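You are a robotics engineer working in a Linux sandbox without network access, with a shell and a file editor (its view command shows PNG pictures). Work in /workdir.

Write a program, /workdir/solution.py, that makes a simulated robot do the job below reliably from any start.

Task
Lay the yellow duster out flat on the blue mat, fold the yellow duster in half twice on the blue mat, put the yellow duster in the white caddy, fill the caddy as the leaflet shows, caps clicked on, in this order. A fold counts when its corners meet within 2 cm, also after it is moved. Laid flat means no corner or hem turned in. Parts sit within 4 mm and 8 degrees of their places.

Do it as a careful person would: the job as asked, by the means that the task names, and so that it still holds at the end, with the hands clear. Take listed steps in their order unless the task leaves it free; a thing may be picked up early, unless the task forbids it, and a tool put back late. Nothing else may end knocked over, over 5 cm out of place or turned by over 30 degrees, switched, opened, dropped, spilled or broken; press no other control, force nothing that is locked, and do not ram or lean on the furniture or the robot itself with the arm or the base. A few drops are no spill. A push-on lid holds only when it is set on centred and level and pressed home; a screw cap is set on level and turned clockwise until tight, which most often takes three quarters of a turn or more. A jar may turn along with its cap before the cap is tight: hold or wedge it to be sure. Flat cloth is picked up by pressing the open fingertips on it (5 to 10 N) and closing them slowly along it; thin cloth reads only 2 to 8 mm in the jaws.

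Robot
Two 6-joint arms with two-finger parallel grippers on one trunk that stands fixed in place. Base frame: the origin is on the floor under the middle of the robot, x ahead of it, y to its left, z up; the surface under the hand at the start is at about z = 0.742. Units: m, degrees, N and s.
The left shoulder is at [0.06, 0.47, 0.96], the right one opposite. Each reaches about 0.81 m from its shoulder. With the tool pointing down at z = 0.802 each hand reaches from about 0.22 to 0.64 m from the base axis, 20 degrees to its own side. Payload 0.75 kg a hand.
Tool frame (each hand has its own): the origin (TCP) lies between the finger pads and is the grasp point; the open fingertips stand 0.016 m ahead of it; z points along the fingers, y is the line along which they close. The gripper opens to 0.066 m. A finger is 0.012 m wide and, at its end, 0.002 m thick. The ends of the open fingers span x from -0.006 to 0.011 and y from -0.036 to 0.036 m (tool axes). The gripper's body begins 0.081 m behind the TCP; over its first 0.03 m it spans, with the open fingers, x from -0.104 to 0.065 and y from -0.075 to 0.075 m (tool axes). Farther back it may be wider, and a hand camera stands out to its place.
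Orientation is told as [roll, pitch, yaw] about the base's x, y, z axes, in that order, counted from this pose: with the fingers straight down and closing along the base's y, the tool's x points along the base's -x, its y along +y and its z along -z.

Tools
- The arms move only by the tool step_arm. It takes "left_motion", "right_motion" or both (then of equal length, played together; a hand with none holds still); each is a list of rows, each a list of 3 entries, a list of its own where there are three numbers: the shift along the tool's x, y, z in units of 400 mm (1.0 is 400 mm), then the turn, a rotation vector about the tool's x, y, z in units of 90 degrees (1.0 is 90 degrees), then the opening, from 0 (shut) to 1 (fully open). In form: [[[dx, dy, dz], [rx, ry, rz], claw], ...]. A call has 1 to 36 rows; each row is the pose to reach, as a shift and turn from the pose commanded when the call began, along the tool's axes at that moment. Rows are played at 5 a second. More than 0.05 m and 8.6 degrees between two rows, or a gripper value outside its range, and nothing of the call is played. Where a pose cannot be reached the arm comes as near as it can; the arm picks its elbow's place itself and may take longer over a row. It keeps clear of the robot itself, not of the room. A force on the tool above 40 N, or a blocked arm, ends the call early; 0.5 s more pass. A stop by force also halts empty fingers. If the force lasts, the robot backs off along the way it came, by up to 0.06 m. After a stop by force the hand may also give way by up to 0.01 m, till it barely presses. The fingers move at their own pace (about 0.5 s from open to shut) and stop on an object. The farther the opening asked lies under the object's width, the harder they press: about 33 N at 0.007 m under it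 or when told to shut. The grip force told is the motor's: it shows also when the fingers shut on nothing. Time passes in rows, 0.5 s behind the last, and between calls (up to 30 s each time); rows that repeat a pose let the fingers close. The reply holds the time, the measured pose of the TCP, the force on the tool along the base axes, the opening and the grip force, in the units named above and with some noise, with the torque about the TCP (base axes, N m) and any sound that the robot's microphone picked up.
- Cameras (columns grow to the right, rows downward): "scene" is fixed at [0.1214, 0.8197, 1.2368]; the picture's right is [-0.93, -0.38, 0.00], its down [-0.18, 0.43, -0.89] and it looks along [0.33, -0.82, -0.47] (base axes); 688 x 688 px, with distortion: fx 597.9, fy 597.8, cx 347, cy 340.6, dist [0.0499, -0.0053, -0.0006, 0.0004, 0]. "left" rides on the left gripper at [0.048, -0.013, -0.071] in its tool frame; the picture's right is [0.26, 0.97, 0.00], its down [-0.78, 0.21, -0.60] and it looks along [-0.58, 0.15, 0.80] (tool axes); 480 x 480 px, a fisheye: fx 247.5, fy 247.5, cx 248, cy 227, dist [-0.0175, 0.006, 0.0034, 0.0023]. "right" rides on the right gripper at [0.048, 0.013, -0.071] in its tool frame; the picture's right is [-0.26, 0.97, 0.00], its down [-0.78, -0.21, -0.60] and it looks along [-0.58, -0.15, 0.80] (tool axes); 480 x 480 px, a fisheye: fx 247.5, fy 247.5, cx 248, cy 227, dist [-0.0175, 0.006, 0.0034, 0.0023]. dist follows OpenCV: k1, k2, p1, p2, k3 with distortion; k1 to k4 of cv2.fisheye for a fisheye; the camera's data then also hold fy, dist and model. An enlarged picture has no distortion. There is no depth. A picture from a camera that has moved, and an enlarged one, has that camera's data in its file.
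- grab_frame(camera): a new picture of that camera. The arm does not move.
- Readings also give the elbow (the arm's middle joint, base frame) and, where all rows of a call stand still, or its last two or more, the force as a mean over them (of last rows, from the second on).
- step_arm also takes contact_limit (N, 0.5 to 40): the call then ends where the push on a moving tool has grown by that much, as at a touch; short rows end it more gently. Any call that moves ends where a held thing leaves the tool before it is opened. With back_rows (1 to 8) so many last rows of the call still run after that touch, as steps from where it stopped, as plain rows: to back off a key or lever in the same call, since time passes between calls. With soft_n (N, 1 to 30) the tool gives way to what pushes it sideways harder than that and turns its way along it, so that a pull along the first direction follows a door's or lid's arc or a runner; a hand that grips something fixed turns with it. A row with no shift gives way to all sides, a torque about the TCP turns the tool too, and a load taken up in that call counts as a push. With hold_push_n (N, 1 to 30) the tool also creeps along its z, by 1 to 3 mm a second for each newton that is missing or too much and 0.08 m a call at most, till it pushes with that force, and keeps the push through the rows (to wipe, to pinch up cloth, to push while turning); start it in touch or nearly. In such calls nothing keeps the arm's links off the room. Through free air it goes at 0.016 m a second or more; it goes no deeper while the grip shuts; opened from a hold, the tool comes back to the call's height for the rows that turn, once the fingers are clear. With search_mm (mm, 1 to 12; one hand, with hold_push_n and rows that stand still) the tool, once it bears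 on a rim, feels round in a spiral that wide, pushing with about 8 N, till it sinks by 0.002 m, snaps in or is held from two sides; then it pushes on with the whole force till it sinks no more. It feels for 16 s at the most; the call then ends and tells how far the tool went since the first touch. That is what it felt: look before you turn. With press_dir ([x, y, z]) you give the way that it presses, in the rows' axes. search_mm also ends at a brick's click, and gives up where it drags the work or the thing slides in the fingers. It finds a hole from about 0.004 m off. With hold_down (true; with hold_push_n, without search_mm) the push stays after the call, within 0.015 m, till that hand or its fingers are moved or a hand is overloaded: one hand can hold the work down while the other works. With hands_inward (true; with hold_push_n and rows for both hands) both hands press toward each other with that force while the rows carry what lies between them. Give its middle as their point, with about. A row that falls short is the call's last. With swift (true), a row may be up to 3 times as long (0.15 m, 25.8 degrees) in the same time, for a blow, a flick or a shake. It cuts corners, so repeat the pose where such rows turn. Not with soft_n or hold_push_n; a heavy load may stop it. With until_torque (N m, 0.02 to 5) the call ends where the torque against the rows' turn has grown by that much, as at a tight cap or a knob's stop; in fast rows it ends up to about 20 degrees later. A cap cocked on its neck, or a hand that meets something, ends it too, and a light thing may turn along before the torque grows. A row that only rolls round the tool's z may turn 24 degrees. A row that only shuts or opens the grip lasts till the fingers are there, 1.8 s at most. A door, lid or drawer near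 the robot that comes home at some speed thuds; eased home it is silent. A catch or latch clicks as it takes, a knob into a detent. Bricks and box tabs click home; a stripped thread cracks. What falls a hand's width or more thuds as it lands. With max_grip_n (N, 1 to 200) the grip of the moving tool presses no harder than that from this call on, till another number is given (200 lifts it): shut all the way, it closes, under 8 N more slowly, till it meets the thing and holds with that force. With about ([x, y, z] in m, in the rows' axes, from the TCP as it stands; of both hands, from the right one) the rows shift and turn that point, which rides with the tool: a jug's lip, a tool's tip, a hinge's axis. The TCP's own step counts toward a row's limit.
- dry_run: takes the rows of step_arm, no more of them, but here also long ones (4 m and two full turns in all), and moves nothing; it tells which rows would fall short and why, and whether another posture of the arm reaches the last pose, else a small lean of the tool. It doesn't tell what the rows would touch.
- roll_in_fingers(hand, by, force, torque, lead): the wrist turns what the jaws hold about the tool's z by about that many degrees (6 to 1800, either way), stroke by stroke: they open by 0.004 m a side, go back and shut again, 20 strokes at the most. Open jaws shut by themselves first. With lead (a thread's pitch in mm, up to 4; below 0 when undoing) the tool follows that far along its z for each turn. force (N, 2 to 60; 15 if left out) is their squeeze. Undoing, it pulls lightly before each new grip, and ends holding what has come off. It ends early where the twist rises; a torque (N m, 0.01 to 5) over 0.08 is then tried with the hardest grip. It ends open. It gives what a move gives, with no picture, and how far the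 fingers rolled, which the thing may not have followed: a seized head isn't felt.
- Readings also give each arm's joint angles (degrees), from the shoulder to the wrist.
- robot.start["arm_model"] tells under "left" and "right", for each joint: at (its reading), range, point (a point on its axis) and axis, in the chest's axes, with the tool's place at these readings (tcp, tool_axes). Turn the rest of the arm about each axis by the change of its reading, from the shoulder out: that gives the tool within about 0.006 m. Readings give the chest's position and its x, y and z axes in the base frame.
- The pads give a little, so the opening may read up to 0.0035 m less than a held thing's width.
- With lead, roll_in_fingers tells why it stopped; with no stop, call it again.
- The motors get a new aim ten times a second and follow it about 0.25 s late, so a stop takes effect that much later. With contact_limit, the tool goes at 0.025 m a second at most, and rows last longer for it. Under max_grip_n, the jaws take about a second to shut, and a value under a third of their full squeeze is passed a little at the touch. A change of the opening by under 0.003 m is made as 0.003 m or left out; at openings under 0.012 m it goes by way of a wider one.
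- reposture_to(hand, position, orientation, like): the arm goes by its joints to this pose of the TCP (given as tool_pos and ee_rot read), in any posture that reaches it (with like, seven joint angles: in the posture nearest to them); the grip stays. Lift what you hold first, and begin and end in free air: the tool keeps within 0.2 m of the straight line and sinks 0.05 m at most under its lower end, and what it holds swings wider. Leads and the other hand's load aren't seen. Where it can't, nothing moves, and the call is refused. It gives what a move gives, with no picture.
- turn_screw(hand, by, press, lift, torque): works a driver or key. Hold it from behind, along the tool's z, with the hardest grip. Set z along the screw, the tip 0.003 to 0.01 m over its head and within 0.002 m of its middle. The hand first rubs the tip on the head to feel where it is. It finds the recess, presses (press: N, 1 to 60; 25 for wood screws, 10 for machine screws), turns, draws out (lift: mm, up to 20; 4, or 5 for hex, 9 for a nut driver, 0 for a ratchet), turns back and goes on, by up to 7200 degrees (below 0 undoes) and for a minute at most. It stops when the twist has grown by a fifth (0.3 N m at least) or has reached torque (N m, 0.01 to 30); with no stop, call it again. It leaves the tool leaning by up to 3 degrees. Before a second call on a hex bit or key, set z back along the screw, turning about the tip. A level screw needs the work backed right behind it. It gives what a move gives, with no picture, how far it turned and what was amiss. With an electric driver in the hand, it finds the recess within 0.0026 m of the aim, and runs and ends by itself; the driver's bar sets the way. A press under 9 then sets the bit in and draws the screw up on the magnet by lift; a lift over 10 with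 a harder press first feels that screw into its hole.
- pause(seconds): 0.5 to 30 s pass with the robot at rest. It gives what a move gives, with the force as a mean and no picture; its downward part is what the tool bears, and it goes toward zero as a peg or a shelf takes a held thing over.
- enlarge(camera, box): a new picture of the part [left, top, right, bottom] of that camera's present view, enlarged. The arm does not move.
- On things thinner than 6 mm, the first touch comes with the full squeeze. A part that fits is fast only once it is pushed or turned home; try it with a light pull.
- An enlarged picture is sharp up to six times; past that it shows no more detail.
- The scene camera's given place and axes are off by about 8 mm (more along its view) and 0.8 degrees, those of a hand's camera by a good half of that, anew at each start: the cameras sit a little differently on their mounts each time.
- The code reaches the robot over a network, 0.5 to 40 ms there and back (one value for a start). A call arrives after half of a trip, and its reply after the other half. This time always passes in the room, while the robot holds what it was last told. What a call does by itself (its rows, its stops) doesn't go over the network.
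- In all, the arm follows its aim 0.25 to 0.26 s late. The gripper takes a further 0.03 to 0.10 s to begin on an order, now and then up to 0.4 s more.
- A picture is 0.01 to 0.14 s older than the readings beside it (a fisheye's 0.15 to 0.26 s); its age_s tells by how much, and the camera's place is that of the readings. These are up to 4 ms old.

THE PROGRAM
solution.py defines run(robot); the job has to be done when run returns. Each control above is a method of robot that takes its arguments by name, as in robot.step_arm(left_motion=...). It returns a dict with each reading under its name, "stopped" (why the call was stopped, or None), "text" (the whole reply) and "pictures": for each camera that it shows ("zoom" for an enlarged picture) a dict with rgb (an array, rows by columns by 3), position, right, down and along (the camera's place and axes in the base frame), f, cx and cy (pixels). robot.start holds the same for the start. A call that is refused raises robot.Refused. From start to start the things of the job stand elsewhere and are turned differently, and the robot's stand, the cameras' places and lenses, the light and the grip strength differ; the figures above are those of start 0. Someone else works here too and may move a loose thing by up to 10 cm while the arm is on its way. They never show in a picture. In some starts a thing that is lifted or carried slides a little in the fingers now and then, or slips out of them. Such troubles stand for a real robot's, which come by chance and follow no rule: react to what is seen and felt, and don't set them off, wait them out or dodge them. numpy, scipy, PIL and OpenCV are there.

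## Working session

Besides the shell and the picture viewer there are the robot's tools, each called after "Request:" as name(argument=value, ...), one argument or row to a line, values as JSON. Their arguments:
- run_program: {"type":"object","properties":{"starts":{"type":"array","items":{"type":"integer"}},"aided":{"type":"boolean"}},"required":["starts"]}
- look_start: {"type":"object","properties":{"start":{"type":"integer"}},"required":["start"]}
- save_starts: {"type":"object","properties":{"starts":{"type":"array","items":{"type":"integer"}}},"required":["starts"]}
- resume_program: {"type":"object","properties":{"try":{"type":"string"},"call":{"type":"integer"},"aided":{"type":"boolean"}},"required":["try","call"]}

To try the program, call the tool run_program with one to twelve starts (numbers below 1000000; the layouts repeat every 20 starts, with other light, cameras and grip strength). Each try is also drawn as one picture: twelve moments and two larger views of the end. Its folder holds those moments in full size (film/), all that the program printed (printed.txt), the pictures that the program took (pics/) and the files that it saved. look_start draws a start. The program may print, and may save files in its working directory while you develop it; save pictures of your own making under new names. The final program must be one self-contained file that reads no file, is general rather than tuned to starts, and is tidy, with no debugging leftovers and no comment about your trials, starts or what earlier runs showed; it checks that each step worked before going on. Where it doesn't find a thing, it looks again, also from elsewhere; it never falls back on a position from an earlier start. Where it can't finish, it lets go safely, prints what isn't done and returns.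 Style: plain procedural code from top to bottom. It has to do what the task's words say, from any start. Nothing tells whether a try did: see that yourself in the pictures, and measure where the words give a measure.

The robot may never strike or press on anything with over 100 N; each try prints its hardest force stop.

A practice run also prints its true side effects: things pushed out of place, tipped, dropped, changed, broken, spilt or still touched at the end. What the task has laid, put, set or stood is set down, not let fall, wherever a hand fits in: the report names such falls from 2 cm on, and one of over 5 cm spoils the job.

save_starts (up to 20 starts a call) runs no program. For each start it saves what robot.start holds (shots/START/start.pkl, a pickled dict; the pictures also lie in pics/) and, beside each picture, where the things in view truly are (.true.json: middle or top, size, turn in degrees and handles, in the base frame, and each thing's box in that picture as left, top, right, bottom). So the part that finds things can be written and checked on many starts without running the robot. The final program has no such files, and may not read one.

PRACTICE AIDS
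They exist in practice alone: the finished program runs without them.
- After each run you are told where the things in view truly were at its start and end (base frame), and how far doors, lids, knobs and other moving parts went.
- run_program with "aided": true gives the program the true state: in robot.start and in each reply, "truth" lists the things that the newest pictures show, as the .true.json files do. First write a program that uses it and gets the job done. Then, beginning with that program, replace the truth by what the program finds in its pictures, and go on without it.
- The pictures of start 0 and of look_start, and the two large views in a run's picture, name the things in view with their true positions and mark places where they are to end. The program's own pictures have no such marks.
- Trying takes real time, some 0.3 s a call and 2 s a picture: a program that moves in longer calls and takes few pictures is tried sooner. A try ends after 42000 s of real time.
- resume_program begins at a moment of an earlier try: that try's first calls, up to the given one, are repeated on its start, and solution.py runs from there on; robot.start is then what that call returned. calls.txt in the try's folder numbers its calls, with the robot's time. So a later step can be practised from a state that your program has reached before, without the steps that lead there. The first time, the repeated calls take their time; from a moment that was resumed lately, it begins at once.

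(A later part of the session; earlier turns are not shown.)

```bash
cd /workdir; cat src/i_unfold.py src/j_fold.py
```

```text
# ---------------------------------------------------------------- laying the duster out


def by_nearness(corners):
    """The near and the far corners of a quadrangle, each by the hand on its side."""
    turns = [np.roll(corners, -i, 0) for i in range(4)]
    near_left, near_right, far_right, far_left = max(turns, key=lambda c: unit(c[2] + c[3] - c[0] - c[1])[0])
    return {"left": near_left, "right": near_right}, {"left": far_left, "right": far_right}


def is_corner(cloth, point):
    return any(norm(tip["at"] - point) < 0.011 and 60 < tip["angle"] < 112 for tip in cloth["tips"])


def is_hem(cloth, a, b, shortest):
    return is_corner(cloth, a) and is_corner(cloth, b) and shortest < norm(a - b) < SIDE_LENGTH + 0.02 and bulge(cloth["outline"], a, b) < 0.022


def is_square(cloth, share, shortest):
    corners = cloth["corners"]
    return cloth["share"] > share and all(is_hem(cloth, a, b, shortest) for a, b in zip(corners, np.roll(corners, 1, 0)))


def fetch(cloth, toward, attempt):
    """Take the duster by one corner, if it can be the farthest toward a direction, and drag it out on the mat."""
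    inset, opening = ((0.022, 0.04), (0.032, 0.05), (0.045, 0.04))[attempt % 3]
    tips = sorted(cloth["tips"], key=lambda tip: 0.0006 * max(0, tip["angle"] - 110) - tip["at"] @ toward)
    for tip in tips + [dict(at=cloth["centre"], inward=-toward)]:
        hands = sorted(HANDS, key=lambda hand: SIDE[hand] * (-0.08 - tip["at"][1]))
        for hand in hands if (tip["at"] + inset * tip["inward"])[0] > S["mat"][0] - MAT_HALF[0] + 0.01 else []:
            for _, goal in corner_options(hand, tip["at"], tip["inward"], inset, opening, 0.3)[:1]:
                snap(cloth, {hand: goal}, 'fetch')  #DBG
                return pinch({hand: goal}) and drag_out(hand)
    return False


def promise(cloth, a, b, kite):
    """How well the duster should open when it hangs from two tips. What hung lowest last time lies nearest, and is a true corner."""
    length = norm(a["at"] - b["at"])
    sharp = np.prod([np.interp(tip["angle"], [100, 140], [1, 0.5]) for tip in (a, b)])
    if kite:
        return np.exp((length - 0.4) / 0.05) * sharp
    lowest = min(a["at"][0], b["at"][0]) - cloth["outline"][:, 0].min()
    return (sharp * np.exp(-((length - 0.295) / 0.07) ** 2) * np.interp(lowest, [0.01, 0.1], [1, 0.6])
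            * np.interp(bulge(cloth["outline"], a["at"], b["at"]), [0.01, 0.06], [1, 0.4]))


def best_pair(cloth, kite, attempt):
    """Poses with which to take the duster by the two tips that promise most, or None.

    Where two corners may lie on each other, the pinch is set back so that it takes the upper one alone."""
    pairs = [(promise(cloth, left, right, kite), left, right) for left in cloth["tips"] for right in cloth["tips"]
             if norm(left["at"] - right["at"]) > 0.15 and abs(wrap(angle_of(left["at"] - right["at"]) - 90)) < 100]
    best = None
    for worth, left, right in sorted(pairs, key=lambda pair: -pair[0]):
        if best is not None and worth < best[0]:
            break
        skew, options = wrap(angle_of(left["at"] - right["at"]) - 90), {}
        for hand, tip in zip(HANDS, (left, right)):
            doubled = not kite and cloth["share"] < 0.7 and tip["angle"] > 72
            inset, opening = (((0.038, 0.036), (0.055, 0.04), (0.022, 0.036)) if doubled else ((0.025, 0.044), (0.035, 0.05), (0.02, 0.044)))[attempt % 3]
            options[hand] = corner_options(hand, tip["at"], tip["inward"], inset, opening, 0.3, skew - SIDE[hand] * 35)
        found = pair_poses(options)
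        if found and (best is None or worth * (1 - 0.03 * found[0]) > best[0]):
            best = worth * (1 - 0.03 * found[0]), found[1]


def spread_away(goals):
    """Lift the duster by two points and lay it down away from the robot; aslant if it hangs by its diagonal."""
    centre = work_centre()
    near = np.array([max(0.27, centre[0] - 0.21), centre[1]])
    if not pinch(goals):
        return False
    hang_up(near, 0.33, 90, 0.02)
    if not still_held():
        return False
    span = stretch(0.39)
    if span < 0.325:
        lay_down(near, centre + [0.15, 0], 0.33, 90, span)
    else:
        carry(line_ways([(near + [0.01, 0.04], 0.27, 62, span)]))
        lay_down(near + [0.01, 0.04], np.array([centre[0] + 0.07, S["mat"][1] - 0.005]), 0.27, 62, span)
    let_go(HANDS)
    return True


def near_corner_poses(corners, inset, opening, gives=None):
    near, far = by_nearness(corners)
    inward = {h: unit(unit(far[h] - near[h]) + unit(near[OTHER[h]] - near[h])) for h in HANDS}
    found = pair_poses({h: corner_options(h, near[h] + (gives[h] if gives else 0), inward[h], inset, opening, 3) for h in HANDS})
    return found and found[1]


def square_at(centre, turn=0.0):
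    return centre + SIDE_LENGTH / 2 * np.array([[-1, -1], [1, -1], [1, 1], [-1, 1]]) @ turn_z(turn)[:2, :2].T


def spread_toward(cloth, attempt):
    """Lift the duster by its near corners, lay it down toward the robot and spread the corners out again."""
    inset, opening = V['inset'] + 0.004 * (attempt % 2), V['open'] + 0.006 * (attempt % 2)
    centre, near = work_centre(), by_nearness(cloth["corners"])[0]
    goals = near_corner_poses(cloth["corners"], inset, opening)
    ends = near_corner_poses(square_at(centre), inset, opening, {h: np.array([0, -SIDE[h] * V['give']]) for h in HANDS})
    snap(cloth, goals, 'toward')  #DBG
    if not goals or not ends or not pinch(goals, {h: (V['give'] + 0.002) * unit(near[OTHER[h]] - near[h]) for h in HANDS}):
        return False
    far = np.array([min(centre[0] + 0.21, 0.69), centre[1]])
    span = SIDE_LENGTH - inset * 2 ** 0.5 - 2 * V['give']
    hang_up(far, 0.32, 90, held_span() - span)
    if not still_held():
        return False
    lay_down(far, centre + [inset / 2 ** 0.5 - SIDE_LENGTH / 2 + 0.008, 0], 0.32, 90, span)
    if V['unp']:
        unpinch(ends, {h: np.array([-0.004, SIDE[h] * (V['give'] + 0.005)]) for h in HANDS})
    else:
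        let_go(HANDS)
    return True


def smooth(cloth):
    """Stroke the corners out to where they lie when the duster is flat."""
    corners = cloth["corners"]
    spokes = (corners - corners.mean(0)) @ [1, 1j]
    ideal = square_at(corners.mean(0), np.degrees(np.angle((spokes * 1j ** -np.arange(4)).sum())) + 135)
    for row, ideal_row in zip(by_nearness(corners), by_nearness(ideal)):
        inward = {h: unit(corners.mean(0) - row[h]) for h in HANDS}
        pulls = {h: ideal_row[h] - row[h] for h in HANDS}
        found = pair_poses({h: corner_options(h, row[h], inward[h], 0.028, 0.01, 0) for h in HANDS})
        dbg('smooth', *[(pulls[h] * 1000).round().tolist() for h in HANDS])  #DBG
        if found and max(-pulls[h] @ inward[h] for h in HANDS) > 0.005:
            stroke(found[1], {h: 1.3 * pulls[h] - 0.007 * inward[h] for h in HANDS})


def lay_flat(cloth, toward):
    """Open the duster out, beginning with its corner that lies toward a direction. Returns what is seen of it when it is flat."""
    last, best, idle, finals = None, 0.0, 9, 0
    for step in range(V['steps']):
        near = by_nearness(cloth["corners"])[0]
        best, idle = (cloth["share"], 0) if last and cloth["share"] > best + 0.08 else (best, idle + 1)
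        dbg('STEP', step, last, round(cloth['share'], 3), (norm(cloth['corners'] - np.roll(cloth['corners'], 1, 0)) * 1000).round().tolist(), [is_corner(cloth, c) for c in cloth['corners']], tgaps())  #DBG
        if is_square(cloth, 0.97 - 0.005 * min(finals, 5), 0.299 - 0.001 * min(finals, 5)) and on_mat(cloth["corners"]):
            return cloth
        if idle > 5 or not on_mat(cloth["centre"], 0.06):
            last, best = "kite" if fetch(cloth, toward, step) else None, 0.0
            toward = direction(180 + 40 * (step % 3 - 1)) if last else toward
        elif last != "smoothed" and is_square(cloth, 0.915, 0.28) and on_mat(cloth["corners"]):
            snap(cloth, {}, 'smooth')  #DBG
            smooth(cloth)
            last = "smoothed"
        elif cloth["share"] > 0.72 and is_hem(cloth, near["left"], near["right"], 0.285 if last == "laid" else 0.295) and last != "missed":
            last = "spread" if spread_toward(cloth, finals) else "missed"
            finals += 1
        else:
            goals = best_pair(cloth, last == "kite", idle)
            snap(cloth, goals, 'pair')  #DBG
            last = "laid" if goals and spread_away(goals) else last
        cloth = find_cloth(work_centre() if last else cloth["centre"])
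    raise GiveUp("the duster does not lie flat")


# ---------------------------------------------------------------- folding the duster and putting it away

LAYER = 0.0013


def tipped(R, toward, by):
    """Tool axes swung so that the fingers point more toward a direction of the plan."""
    return rotvec(np.radians(by) * np.cross(at_height(toward, 0), UP)) @ R


def pointing(hand, xy, height, R, toward, wish):
    """A pose with the shut fingertips at xy, swung toward a direction as nearly by the wished angle, and sideways as little, as reach and room allow."""
    room, side = obstacles(), direction(angle_of(toward) + 90)
    swings = [(by, aside) for by in np.arange(-50, 51, 2.5) for aside in np.arange(-40, 41, 2.5)]
    for by, aside in sorted(swings, key=lambda swing: (swing[0] - wish) ** 2 + V['aside'] * swing[1] ** 2):
        goal = tips_at(xy, MAT_Z + height, tipped(tipped(R, side, aside), toward, by), 0.0)
        if reachable(hand, *goal[:2], 0.004):
            body = fine_balls(*goal[:2], 0.012)
            if gap(body, room) > 0.005 and (body[:, 2] - body[:, 3])[body[:, 3] > 0].min() > MAT_Z + 0.004:
                return goal
    dbg('unreached', hand, np.round(xy, 3), height)  #DBG
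    return holding(hand, xy, height, yaw_of(R))


def far_hand():
    """The hand that takes the far side of the strip for the second fold."""
    return "right" if S["mat"][1] < 0.035 else "left"


def fold_over(start, end, heading):
    """Lift the held line, so that the cloth falls in half, and lay it down along a way."""
    (left, _), (right, _) = grip_of("left"), grip_of("right")
    middle, back, half = (left + right) / 2, unit(start - end), (norm(left - right) - V['slack']) / 2 * direction(heading)
    axes = {h: turn_z(wrap(heading - angle_of(left - right))) @ S["aim"][h][1] for h in HANDS}

    marks = [(middle, 0.1), (middle, 0.175), ((middle + start) / 2, 0.18), (start, 0.18)] + [(start + t * (end - start), h) for t, h in V['lay']]
    inner = min(HANDS, key=lambda h: SIDE[h] * half[0])
    for _ in range(4):
        ways = {h: [pointing(h, xy + SIDE[h] * half, height, axes[h], back, V['lean']) for xy, height in marks] for h in HANDS}
        if way_gap(ways) > 0.012:
            break
        axes[inner] = tipped(axes[inner], -SIDE[inner] * half, 4)
    move({h: way[:4] for h, way in ways.items()}, step=0.03, hold=2)
    peek('left', 'hang', 0.14)  #DBG
    if not still_held():
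        return False
    move({h: way[4:] for h, way in ways.items()}, step=V['lay_step'], hold=1)
    peek('left', 'down', 0.14)  #DBG
    let_go(HANDS)
    return True


def first_fold(cloth):
    """Lift the duster by the middles of its sides and lay it down away from the robot, the lower half a little longer."""
    near, far = by_nearness(cloth["corners"])
    middles = {h: (near[h] + far[h]) / 2 + V['mid_off'] * unit(near[h] - far[h]) for h in HANDS}
    across = unit(middles["left"] - middles["right"])
    found = pair_poses({h: pinch_options(h, middles[h] - SIDE[h] * V['mid_in'] * across, angle_of(across), V['mid'], 20, -SIDE[h] * 90) for h in HANDS})
    snap(cloth, found[1], 'flat')  #DBG
    if not found or not pinch(found[1]):
        return False
    tcloth('pinched')  #DBG
    end = np.array([max(S["mat"][0] - MAT_HALF[0] + 0.025, 0.305) + 0.145, S["mat"][1] + np.clip(SIDE[far_hand()] * 0.06 - S["mat"][1], -0.03, 0.04)])
    return fold_over(end - [0.21, 0], end, 90)


def hem_at(view, near, inward):
    """Where the duster begins, on the line through a point."""
    line = near + np.arange(-0.03, 0.03, 0.0005)[:, None] * inward
    seen = sample(cloth_mask(view).astype(np.float32), project(view, np.c_[line, np.full(len(line), MAT_Z + 0.001)])[None])[0]
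    return line[np.argmax(seen > 0.5)]


def second_fold(cloth):
    """Lift the strip by its middle and lay it down toward the caddy. At the open side the fingertips bear on the lower hem."""
    near, far = by_nearness(cloth["corners"])
    outer, inner = far_hand(), OTHER[far_hand()]
    hem, crease = (near["left"] + near["right"]) / 2, (far["left"] + far["right"]) / 2
    inward = direction(angle_of(near["left"] + far["left"] - near["right"] - far["right"]) - 90)
    middle = (hem + crease) / 2
    hem, crease = edge_at(cloth, middle, inward), edge_at(cloth, middle, -inward)

    def poses():
        options = {inner: [o for o in pinch_options(inner, hem + (0.005 + V['n_in']) * inward, angle_of(inward), V['n_open'], 20, angle_of(inward)) if -o[1][1][2, 2] < np.cos(np.radians(V['n_tilt']))],
                   outer: pinch_options(outer, crease + (0.005 - V['c_in']) * inward, angle_of(inward), V['c_open'], 20, angle_of(inward))}
        return pair_poses(options)

    found = poses()
    snap(cloth, found and found[1], 'strip')  #DBG
    if not found:
        return False
    travel({h: raised(goal, 0.05) for h, goal in found[1].items()}, hold=1)
    before = hem  #DBG
    hem = hem_at(look(inner, box_round(hem, 0.04)), hem, inward)
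    dbg('hem', before.round(4), hem.round(4), crease.round(4)); peek(inner, 'hover')  #DBG
    found = poses()
    if not found or not pinch(found[1]):
        return False
    move({h: (S["aim"][h][0] + 0.02 * UP,) for h in HANDS}, step=0.02, hold=1)
    peek(inner, 'lifted', 0.059)  #DBG
    x = (grip_of("left")[0] + grip_of("right")[0])[0] / 2
    end = np.array([x, max(S["mat"][1] - MAT_HALF[1] + 0.035, -0.1) if outer == "right" else 0.0])
    reach = np.sqrt(0.72 ** 2 - (grip_of("right")[0][0] - S["shoulder"]["right"][0]) ** 2) + S["shoulder"]["right"][1]
    return fold_over(np.array([x, min(end[1] + 0.23, reach)]), end, 90 + SIDE[inner] * 90)


def edge_at(cloth, near, inward):
    """The point of the outline on the line through a point, on the side that inward points away from."""
    off = cloth["outline"] - near
    return near + inward * (off[np.abs(cross(off, inward)) < 0.012] @ inward).min()


def sweep_axes(hand, points, inward):
    """The most upright tool axes, closing along inward, that reach all the points; or None."""
    for skew in (0, 7.5, 15, 22.5):
        heading = bearing(hand, points[0]) + wrap(angle_of(inward) + 90 - bearing(hand, points[0]), 180)
        heading += skew * np.sign(wrap(bearing(hand, points[0]) - heading))
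        tilt = least_tilt(hand, points, heading, 45, 0.006, V['tilt']) or least_tilt(hand, points, heading, 45, 0.006)
        if tilt is not None:
            return facing(heading, tilt)
    return None


def sweep_up(hand, edge, inward, R, layers, depth):
    """Pin all layers with one fingertip, and with the other sweep their edge up against it. Returns where they were pinned."""
    pin, thick = edge + depth * inward, layers * LAYER * V['thick']
    along = R[:2, 1] * np.sign(R[:2, 1] @ inward)

    def bearing_pose(opening):
        roll = np.degrees(np.arcsin(thick / max(opening, 3.5 * thick)))
        height = ground_at(edge) + 0.0055 * np.sqrt(1 - R[2, 2] ** 2) - 0.001 + min(thick, opening / 3.5) / 2
        return tips_at(pin - along * max(opening, 0.006) / 2, height, tipped(R, along, roll), opening)

    first = bearing_pose(depth + V['outside'])
    approach({hand: first})
    if not press_down({hand: first}, V['press']):
        return None
    peek(hand, 'pressed')  #DBG
    openings = np.linspace(first[2], 0.006, V['rows'] + 1)[1:]
    for part in np.array_split(openings, V['calls']):  #DBG
        follow({hand: [pressed(hand, bearing_pose(opening), V['press']) for opening in part]}, max_grip_n=CLOTH_GRIP)  #DBG
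        peek(hand, 'pin %s' % ((pose(hand)[0] + pose(hand)[1] @ TIP + at_height(along, 0) * width(hand) / 2 - at_height(pin, MAT_Z)) * 1000).round(1))  #DBG
    set_jaws({hand: 0.0}, hold=1, max_grip_n=CLOTH_GRIP)
    peek(hand, 'shut')  #DBG
    move({hand: tips_at(pin + 0.004 * inward, MAT_Z + 0.03, R, 0.0)}, step=0.015, hold=1)
    peek(hand, 'lifted')  #DBG
    return pin if has_cloth(hand) else None


def put_away(cloth):
    """Take the folded duster up by its right side and draw it over the caddy's wall into the tray."""
    near, far = by_nearness(cloth["corners"])
    inward = unit(near["left"] + far["left"] - near["right"] - far["right"])
    edge = edge_at(cloth, (near["right"] + far["right"]) / 2, inward)
    depth, length = V['depth3'], np.ptp(cloth["outline"] @ inward)
    R = sweep_axes("right", [at_height(edge + 0.01 * inward, MAT_Z + z) for z in (0.01, 0.05)], inward)
    snap(cloth, [edge], 'packet')  #DBG
    pin = None if R is None else sweep_up("right", edge, inward, R, 4, depth)
    if pin is None:
        let_go(["right"])
        return False
    R = turn_z(wrap(S["caddy"][2] + 90 - angle_of(inward))) @ R
    back, last = direction(S["caddy"][2] + 90), depth - length / 2 - 0.006
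    marks = [(max(0.15, (pin - S["caddy"][:2]) @ back - 0.09), 0.05), (0.09, 0.075), (0.0, 0.075), (last + 0.01, 0.05), (last, 0.02)]
    way = [pointing("right", caddy_point([0, across]), height, R, back, 0) for across, height in marks]
    move({"right": way[:2]}, step=0.02, hold=1); peek('right', 'wall', 0.12)  #DBG
    move({"right": way[2:]}, step=0.02)
    peek('right', 'in', 0.12)  #DBG
    let_go(["right"], 0.03)
    return True
```

```bash
cd /workdir; cat dev/e14.py; cat dev/devtools.py; cat build.py
```

```text
def slide_top(goals, slides, force=2.5, lift=0.04):
    approach(goals)
    if press_down({h: raised(g, 0.003) for h, g in goals.items()}, force):
        start = {h: pose(h)[0] for h in goals}
        move(shifted(goals, slides), step=0.005)
        left = {h: slides[h] - (pose(h)[0] - start[h])[:2] for h in goals}
        if max(norm(v) for v in left.values()) > 0.0015:
            move(shifted(goals, left), step=0.005)
        dbg('slid', *[(h[0], ((start[h] - goals[h][0]) * 1000).round().tolist(), (slides[h] * 1000).round().tolist(), (left[h] * 1000).round().tolist(), ((pose(h)[0] - start[h]) * 1000).round().tolist()) for h in goals])
    move({h: (at_height(pose(h)[0], goals[h][0][2] + lift), goals[h][1]) for h in goals}, step=0.02)

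def align_top(cloth, T, B):
    near, far = by_nearness(cloth['corners'])
    inward = {h: unit(unit(far[h] - near[h]) + unit(near[OTHER[h]] - near[h])) for h in HANDS}
    for it in range(4):
        C = true_corners()
        found = pair_poses({h: corner_options(h, C[B[h]][:2], inward[h], 0.02, 0.01, 3, angle_of(inward[h])) for h in HANDS})[1]
        if it == 0: travel({h: raised(g, 0.06) for h, g in found.items()}, hold=1)
        else: move({h: raised(g, 0.06) for h, g in found.items()}, hold=1)
        for h in HANDS:
            v = look(h, box_round(C[B[h]][:2] + 0.02 * inward[h], 0.055)); DEV['log'][-1]['view']['tag'] = 'end'
        C = true_corners(); tcloth('align%d' % it)
        pulls = {h: C[B[h]][:2] - C[T[h]][:2] + V['over'] * unit(near[h] - far[h]) for h in HANDS}
        dbg('pulls', *[(pulls[h] * 1000).round().tolist() for h in HANDS], 'z', [((C[T[h]][2] - MAT_Z) * 1000).round() for h in HANDS], [((C[B[h]][2] - MAT_Z) * 1000).round() for h in HANDS])
        hands = [h for h in HANDS if norm(pulls[h]) > 0.0035]
        if not hands or it == 3: break
        goals = {h: tips_at(C[T[h]][:2] + V['s_in'] * inward[h], (found[h][0] + found[h][1] @ TIP)[2], found[h][1], 0.01) for h in HANDS}
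        move({h: raised(goals[h], 0.05) for h in hands})
        slide_top({h: goals[h] for h in hands}, pulls, V['s_force'])

def fold_two(cloth):
    near, far = by_nearness(cloth["corners"])
    outer, inner = far_hand(), OTHER[far_hand()]
    hem, crease = (near["left"] + near["right"]) / 2, (far["left"] + far["right"]) / 2
    inward = direction(angle_of(near["left"] + far["left"] - near["right"] - far["right"]) - 90)
    hem, crease = edge_at(cloth, hem, inward), edge_at(cloth, crease, -inward)
    def poses():
        options = {inner: [o for o in pinch_options(inner, hem + (0.005 + V['n_in']) * inward, angle_of(inward), V['n_open'], 20, angle_of(inward)) if -o[1][1][2, 2] < np.cos(np.radians(V['n_tilt']))],
                   outer: pinch_options(outer, crease + (0.005 - V['c_in']) * inward, angle_of(inward), V['c_open'], 20, angle_of(inward))}
        return pair_poses(options)[1]
    found = poses(); snap(cloth, found, 'strip')
    dbg('mid err', ((hem - true_corners()[:, :2].mean(0)) * 1000).round(1))
    def beside(): return [(found[outer][0] + [0.01, SIDE[outer] * y, z], *found[outer][1:]) for y, z in ((0.17, 0.13), (0.06, 0.05), (0, 0.03))]
    travel({inner: raised(found[inner], 0.05), outer: beside()[0]}, hold=1)
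    hem = hem_at(look(inner, box_round(hem, 0.04)), hem, inward)
    found = poses(); inw = at_height(inward, 0)
    slide_top({inner: (found[inner][0] + 0.008 * inw, *found[inner][1:])}, {inner: V['push'] * inward}, V['s_force'], 0.015)
    move({inner: raised(found[inner], 0.05)}, hold=1); peek(inner, 'pushed')
    if V['mode'] == 'upright':
        tilt = least_tilt(inner, [at_height(hem, MAT_Z + 0.012), at_height(hem, MAT_Z + 0.06)], angle_of(inward), 45, 0.006, -10)
        g = tips_at(hem + (V['n_in'] + 0.004 + 0.005 * np.sign(tilt)) * inward, MAT_Z + 0.0055 * abs(np.sin(np.radians(tilt))) - 0.001, facing(angle_of(inward), tilt), V['n_open'])
        move({inner: raised(g, 0.05)}); approach({inner: g}); nip({inner: g}, V['force'], None)
        move({inner: tips_at(hem + 0.008 * inward, MAT_Z + 0.012, g[1], 0.0)}, step=0.01)
        move({inner: tips_at(hem + 0.008 * inward, MAT_Z + 0.012, found[inner][1], 0.0)}, turn=5, hold=1); peek(inner, 'tilted')
        move({outer: beside()[1:] + [raised(found[outer], 0.011)]}); nip({outer: found[outer]}, V['force'], None)
    else:
        move({outer: beside()[1:]}); approach(found); nip(found, V['force'], None)
        if V['mode'] == 'regrasp':
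            g = found[inner]; peek(inner, 'first')
            move({inner: (g[0] + 0.004 * UP, g[1])}, step=0.01); set_jaws({inner: 0.03})
            deeper = g[0] + (V['push'] + 0.006) * inw
            move({inner: [(g[0] + 0.012 * UP,), (deeper + 0.012 * UP,), (deeper + 0.004 * UP,)]}, step=0.008, hold=1); peek(inner, 'over')
            set_jaws({inner: 0.0}, hold=2, max_grip_n=CLOTH_GRIP); dbg('regrasp', width(inner))
    move({h: (at_height(S["aim"][h][0], g[0][2] + 0.045), g[1]) for h, g in found.items()}, step=0.02, hold=1)
    peek(inner, 'lifted', 0.059)
    x = (grip_of("left")[0] + grip_of("right")[0])[0] / 2
    end = np.array([x, max(S["mat"][1] - MAT_HALF[1] + 0.035, -0.1) if outer == "right" else 0.0])
    reach = np.sqrt(0.72 ** 2 - (grip_of("right")[0][0] - S["shoulder"]["right"][0]) ** 2) + S["shoulder"]["right"][1]
    V['slack'] = V['slack2']
    return fold_over(np.array([x, min(end[1] + 0.23, reach)]), end, 90 + SIDE[inner] * 90)

def away(cloth):
    near, far = by_nearness(cloth["corners"]); centre = cloth['corners'].mean(0)
    left = unit(near["left"] + far["left"] - near["right"] - far["right"])
    turn = wrap(S["caddy"][2] + 90 - angle_of(left)); spin = turn_z(turn)[:2, :2]
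    if V['where'] == 'corner':
        inward = direction(angle_of(left) + 45); edge = edge_at(cloth, far['right'], inward); depth = 0.04
    else:
        inward = left; edge = edge_at(cloth, (near["right"] + far["right"]) / 2, inward); depth = 0.03
    snap(cloth, [edge], 'packet')
    if V['where'] == 'ridge':
        goal = pinch_options('right', edge + 0.004 * inward, angle_of(inward), 0.04, 20, angle_of(inward))[0][1]
        if not pinch({'right': goal}): return False
        R, pin = goal[1], edge + 0.004 * inward; peek('right', 'lifted')
    else:
        R = sweep_axes("right", [at_height(edge + 0.01 * inward, MAT_Z + z) for z in (0.01, 0.05)], inward)
        pin = sweep_up("right", edge, inward, R, 4, depth)
        if pin is None: let_go(['right']); return False
    trail = ((cloth['outline'] - pin) @ inward).max()
    R, back = turn_z(turn) @ R, spin @ inward
    last = S['caddy'][:2] + spin @ (pin - centre) - 0.004 * back
    if V['carry'] == 'low':
        marks = [(pin - 0.04 * inward, 0.05), (last + 0.17 * back, 0.07), (last + 0.07 * back, 0.07), (last + 0.012 * back, 0.045), (last, 0.02)]
        cut = 2
    else:
        first = last + (trail + 0.008) * back
        marks = [(pin + 0.25 * trail * inward, 0.65 * trail), (pin + 0.8 * trail * inward, trail + 0.05), (first, trail + 0.05), (first - 0.005 * back, trail + 0.012)]
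        marks += [(first + t * (last - first), h * trail + 0.02) for t, h in ((0.25, 0.75), (0.55, 0.45), (0.85, 0.12), (1, 0))]
        cut = 3
    way = [pointing("right", xy, height, R, back, 0) for xy, height in marks]
    move({"right": way[:cut]}, step=0.02, hold=1); peek('right', 'wall', 0.14)
    move({"right": way[cut:]}, step=0.02); peek('right', 'in', 0.14)
    let_go(["right"], 0.03)
    return True

def body(robot):
    k = start_no() // 20 % 12
    V.update(steps=12, unp=4, give=0.008, inset=0.02, open=0.038)
    V.update(peek=1, mid=0.044, mid_in=0.013, mid_off=0.010, lean=5, aside=2, slack=0.002, lay=((0.08,0.145),(0.35,0.10),(0.6,0.055),(0.8,0.03),(1,0.02)), lay_step=0.025,
             n_in=0.004, n_open=0.044, n_tilt=26, c_in=0.008, c_open=0.044, tilt=7.5, thick=1.0, outside=0.008, press=8, rows=6, calls=1,
             over=0.0, s_in=0.022, s_force=2.0, force=7, mode=['plain', 'regrasp', 'upright'][k % 3], push=[0.016, 0.012, 0.012][k % 3], slack2=[0.002, -0.003][k // 3 % 2])
    V['where'], V['carry'] = [('middle', 'low'), ('middle', 'hang'), ('corner', 'hang'), ('ridge', 'low')][k % 4]
    begin(robot); views = calibrate(); dbg(k, V['mode'], V['slack2'], V['where'], V['carry'])
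    heap = describe_cloth(views); true_parts()
    cloth = lay_flat(find_cloth(heap['centre']), unit([1, -0.35])); checkpoint('flat'); tcloth('FLAT')
    for _ in range(2):
        C = true_corners(); o = np.argsort(C[:, 0])
        T = dict(zip(HANDS, sorted(o[:2], key=lambda i: -C[i, 1]))); B = dict(zip(HANDS, sorted(o[2:], key=lambda i: -C[i, 1])))
        ok = first_fold(cloth); cloth = find_cloth(work_centre())
        if ok: break
    tcloth('FOLD1'); dbg('TB', T, B); S['TB'] = T, B; checkpoint('f1')
    if cloth['share'] > 0.62: return
    snap(cloth, (), 'fold1')
    align_top(cloth, T, B); cloth = find_cloth(work_centre()); tcloth('ALIGNED'); checkpoint('al')
    ok = fold_two(cloth); cloth = find_cloth(work_centre()); tcloth('FOLD2'); checkpoint('f2')
    if cloth['share'] > 0.35: snap(cloth, (), 'bad'); return
    at = by_nearness(cloth['corners'])[0]['left']; inward = unit(cloth['centre'] - at)
    travel({'left': raised(corner_options('left', at, inward, 0.02, 0.01, 3, angle_of(inward))[0][1], 0.06)}, hold=1)
    look('left', box_round(at + 0.02 * inward, 0.055)); DEV['log'][-1]['view']['tag'] = 'loose'
    away(cloth)
    cloth = survey(S['caddy'][:2]); tcloth('TRAY'); snap(cloth, (), 'tray'); checkpoint('tray')

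# ================= development only =================
import os, pickle, time, json, traceback
np.set_printoptions(precision=4, suppress=True, linewidth=170)
DEV = dict(log=[], t0=time.time(), n=0)
def dbg(*a):
    with open('dbg.txt', 'a') as f:
        print('[%d %.0fs]' % (DEV['n'], S['reply']['t'] if 'reply' in S else 0), *a, file=f)
def start_no():
    return int(os.getcwd().split('start')[-1].split('_')[0])
class Spy:
    def __init__(s, robot): s.r = robot; s.start = robot.start; s.Refused = robot.Refused
    def __getattr__(s, name):
        def call(**kw):
            r = getattr(s.r, name)(**kw)
            DEV['n'] += 1
            if r.get('truth'): DEV['truth'] = {**DEV.get('truth', {}), **{t['name'] + ('2' if t['name'] == 'white caddy' and 'centre' in t else ''): t for t in r['truth']}}
            e = {k: v for k, v in r.items() if k not in ('pictures',)}
            e.update(n=DEV['n'], wall=time.time() - DEV['t0'], call=name, kw=kw, aim=dict(S.get('aim', {})), command=dict(S.get('command', {})))
            DEV['log'].append(e)
            if r.get('stopped'): dbg('STOP', r['stopped'])
            for k in r:
                if 'sound' in k or 'heard' in k: dbg('SOUND', k, r[k])
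            return r
        return call
def truth(name): return DEV['truth'][name]
_look = look
def look(camera, around=None):
    v = _look(camera, around)
    v['n'] = DEV['n']
    DEV['log'][-1]['view'] = {k: x for k, x in v.items() if k != 'rgb'}
    DEV['log'][-1]['view']['_live'] = v if 'mat' not in S else None
    return v
def state(): return {k: v for k, v in S.items() if k not in ('robot', 'tables')}
def checkpoint(name):
    pickle.dump((DEV['n'], state()), open('ck_%s.pkl' % name, 'wb')); dbg('CHECKPOINT', name, DEV['n'])
def restore(robot, path):
    n, st = pickle.load(open(path, 'rb')); S.clear(); S.update(st); S['robot'] = robot; DEV['n'] = n; S.setdefault('adrift', set()); S['tables'] = {}
def dev_run(robot, body):
    spy = Spy(robot)
    DEV['truth'] = {t['name'] + ('2' if t['name'] == 'white caddy' and 'centre' in t else ''): t for t in robot.start.get('truth') or []}
    try: body(spy)
    except Exception:
        dbg(traceback.format_exc()); print(traceback.format_exc().strip().split("\n")[-1])
    finally:
        for e in DEV['log']:
            if 'view' in e:
                live = e['view'].pop('_live')
                if live is not None: e['view'].update(p=live['p'], R=live['R'])
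        dbg('wall', round(time.time() - DEV['t0']))
        pickle.dump((DEV['log'], state()), open('log.pkl', 'wb'))
def to_mine(p):
    t = truth('blue mat')['top']; p = np.array(p, float)
    return (p - [t[0], t[1], 0]) @ turn_z(S['mat'][2]).T + [S['mat'][0], S['mat'][1], 0]
def true_corners(): return to_mine(truth('yellow duster')['own_corners'])
def tcloth(tag=''):
    if 'yellow duster' in DEV.get('truth', {}): dbg('T', tag, *tgaps(), ((true_corners() - [0, 0, MAT_Z]) * 1000).round().astype(int).tolist())
def load_run(name):
    import glob
    d = glob.glob('/workdir/runs/' + name)[0]
    log, st = pickle.load(open(d + '/log.pkl', 'rb')); S.clear(); S.update(st); S.setdefault('adrift', set()); S['tables'] = {}
    files = [f for f in sorted(glob.glob(d + '/pics/*.png'), key=lambda f: int(os.path.basename(f).split('_')[0])) if not os.path.basename(f).startswith('000')]
    es = [e for e in log if 'view' in e]
    files = files[len(files) - len(es):] if len(files) > len(es) else files
    for e, f in zip(es, files): e['view']['file'] = f; e['view']['truth'] = e.get('truth')
    return log, [e['view'] for e in es]
def img(v):
    if 'rgb' not in v: v['rgb'] = cv2.imread(v['file'])[..., ::-1].copy()
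    return v
def grid(ims, cols, out='/workdir/v/a.png'):
    h = max(i.shape[0] for i in ims); w = max(i.shape[1] for i in ims)
    ims = [np.pad(i, ((0, h - i.shape[0]), (0, w - i.shape[1]), (0, 0))) for i in ims]
    while len(ims) % cols: ims.append(ims[0] * 0)
    cv2.imwrite(out, np.vstack([np.hstack(ims[i:i + cols]) for i in range(0, len(ims), cols)])[..., ::-1])
def true_parts():
    for n, t in [('bottle', 'screen mist bottle'), ('tube', 'swab tube'), ('brush', 'lens brush'), ('blower', 'air blower'), ('bottle cap', 'bottle cap'), ('tube cap', 'tube cap')]:
        if t in DEV['truth']: S['parts'][n] = (at_height(to_mine(truth(t)['centre']), 0.74), UP)
    m = truth('blue mat')['top']; S['caddy'] = np.r_[to_mine([m[0] - .047, m[1] - .335, 0])[:2], S['mat'][2]]
def plan_image(cloth, marks=(), half=0.25, n=330, centre=None):
    c = cloth['centre'] if centre is None else centre
    xs = c[0] + np.linspace(half, -half, n); ys = c[1] + np.linspace(half, -half, n)
    P = np.stack([*np.meshgrid(xs, ys, indexing='ij'), np.full((n, n), MAT_Z)], -1)
    ims = [sample(v['rgb'], project(v, P)) for v in cloth['views'][:2]]
    im = np.ascontiguousarray(np.where((ims[0].max(2) < 0.6 * ims[-1].max(2))[..., None], ims[-1], ims[0]))
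    px = lambda p: (int(round((c[1] + half - p[1]) / (2 * half) * (n - 1))), int(round((c[0] + half - p[0]) / (2 * half) * (n - 1))))
    for p in cloth['outline'][::3]: cv2.circle(im, px(p), 0, (255, 0, 0), -1)
    for i, t in enumerate(cloth['tips']): cv2.putText(im, str(i), px(t['at'] - 0.015 * t['inward'] + [-.005, .005]), 0, 0.4, (255, 255, 255), 1)
    for p in cloth.get('true', []): cv2.circle(im, px(p), 4, (255, 0, 255) if p[2] > 0.752 else (0, 0, 0), 1)
    for p in marks: cv2.drawMarker(im, px(p), (0, 255, 0), cv2.MARKER_CROSS, 9, 2)
    return im
def tgaps():
    if 'yellow duster' not in DEV.get('truth', {}): return ''
    C = true_corners(); return truth('yellow duster')['lies_open'], np.round([norm(C[i] - C[j]) * 1000 for i, j in ((0, 1), (1, 2), (2, 3), (3, 0), (0, 2), (1, 3))]).astype(int).tolist()
def snap(cloth, marks=(), tag=''):
    marks = [g[0] + g[1] @ TIP for g in marks.values()] if isinstance(marks, dict) else marks or ()
    if 'yellow duster' in DEV.get('truth', {}) and DEV['log'][-1].get('truth') is not None:
        cloth['true'] = true_corners(); cloth['open'] = truth('yellow duster')['lies_open']
    im = plan_image(cloth, marks)
    cv2.putText(im, '%d n%d %s open %s' % (start_no(), DEV['n'], tag, cloth.get('open')), (3, 12), 0, 0.42, (255, 255, 255), 1)
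    cv2.imwrite('snap_%04d.png' % DEV['n'], im[..., ::-1])
    pickle.dump({**{k: x for k, x in cloth.items() if k not in ('views', 'cells')}, 'tag': tag, 'marks': marks,
                 'views': [v['n'] for v in cloth['views']]}, open('cloth_%04d.pkl' % DEV['n'], 'wb'))

TN = {'bottle': 'screen mist bottle', 'tube': 'swab tube', 'brush': 'lens brush', 'blower': 'air blower', 'bottle cap': 'bottle cap', 'tube cap': 'tube cap'}
def off_truth(name, place):
    t = DEV.get('truth', {}).get(TN[name])
    if not t or 'blue mat' not in DEV['truth']: return ''
    return 'err %s tilt %.1f/%s' % (((middle_of(name, place) - to_mine(t['centre'])) * 1000).round(1).tolist(), np.degrees(np.arccos(min(1, place[1][2]))), t.get('tilt'))
def load_truth(log):
    DEV['truth'] = {}
    for l in log:
        for t in l.get('truth') or []: DEV['truth'].setdefault(t['name'] + ('2' if t['name'] == 'white caddy' and 'centre' in t else ''), t)
def true_off(name):
    T = DEV.get('truth', {}); t = T.get(TN[name])
    if not t: return ''
    if name in CAP_ON:
        b = CAP_ON[name][0]; ref = np.array(T[TN[b]]['centre']) + [0, 0, CAP_ON[name][1] - PARTS[b][1] / 2 + PARTS[name][1] / 2]
    else:
        if 'white caddy' not in T: return ''
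        ref = np.array(T['white caddy']['top']) + [WELL_ROW, WELLS[name][0], PARTS[name][1] / 2]
    return ((np.array(t['centre']) - ref) * 1000).round(1).tolist(), t.get('tilt')
def peek(hand, tag, half=0.04, scene=True):
    dbg('P', tag, 'w', width(hand), 'f', S['reply'][hand + '_grip_force'], 'F', S['reply'][hand + '_force'], 'miss', (miss(hand) * 1000).round(1).tolist()); tcloth(tag)
    if V.get('peek'):
        p, R = pose(hand); tip = p + R @ TIP
        box = np.array([tip + half * np.array([a, b, c]) for a in (-1, 1) for b in (-1, 1) for c in (-0.5, 0.5)])
        cam = hand if half < 0.06 else 'scene'
        im = cv2.resize(look(cam, box)['rgb'], (400, 400), interpolation=cv2.INTER_AREA)
        cv2.putText(im, '%d %s' % (DEV['n'], tag), (3, 16), 0, 0.55, (255, 255, 255), 1); cv2.imwrite('peek_%04d.png' % DEV['n'], im[..., ::-1])
def variant():
    f='/workdir/dev/queue.txt'; lines=open(f).read().strip().split('\n')
    open(f,'w').write('\n'.join(lines[1:] or lines)); dbg('VARIANT',lines[0]); return eval(lines[0])
def saved_cloth(path): return pickle.load(open('/workdir/runs/'+path,'rb'))
import sys, glob
# build.py [experiment.py]: concatenates src/*.py (+ devtools + experiment) into solution.py
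code=''.join(open(f).read() for f in sorted(glob.glob('/workdir/src/*.py')))
lib=code+open('/workdir/dev/devtools.py').read()
open('/workdir/dev/sol.py','w').write(lib)
if len(sys.argv)>1: code=lib+'\n'+open(sys.argv[1]).read()+'\ndef run(robot):\n    dev_run(robot, body)\n'
else:
    import re
    code=re.sub(r'(?m)^.*#DBG\n','',code).rstrip()+'\n'
compile(code,'solution.py','exec')
open('/workdir/solution.py','w').write(code)
```

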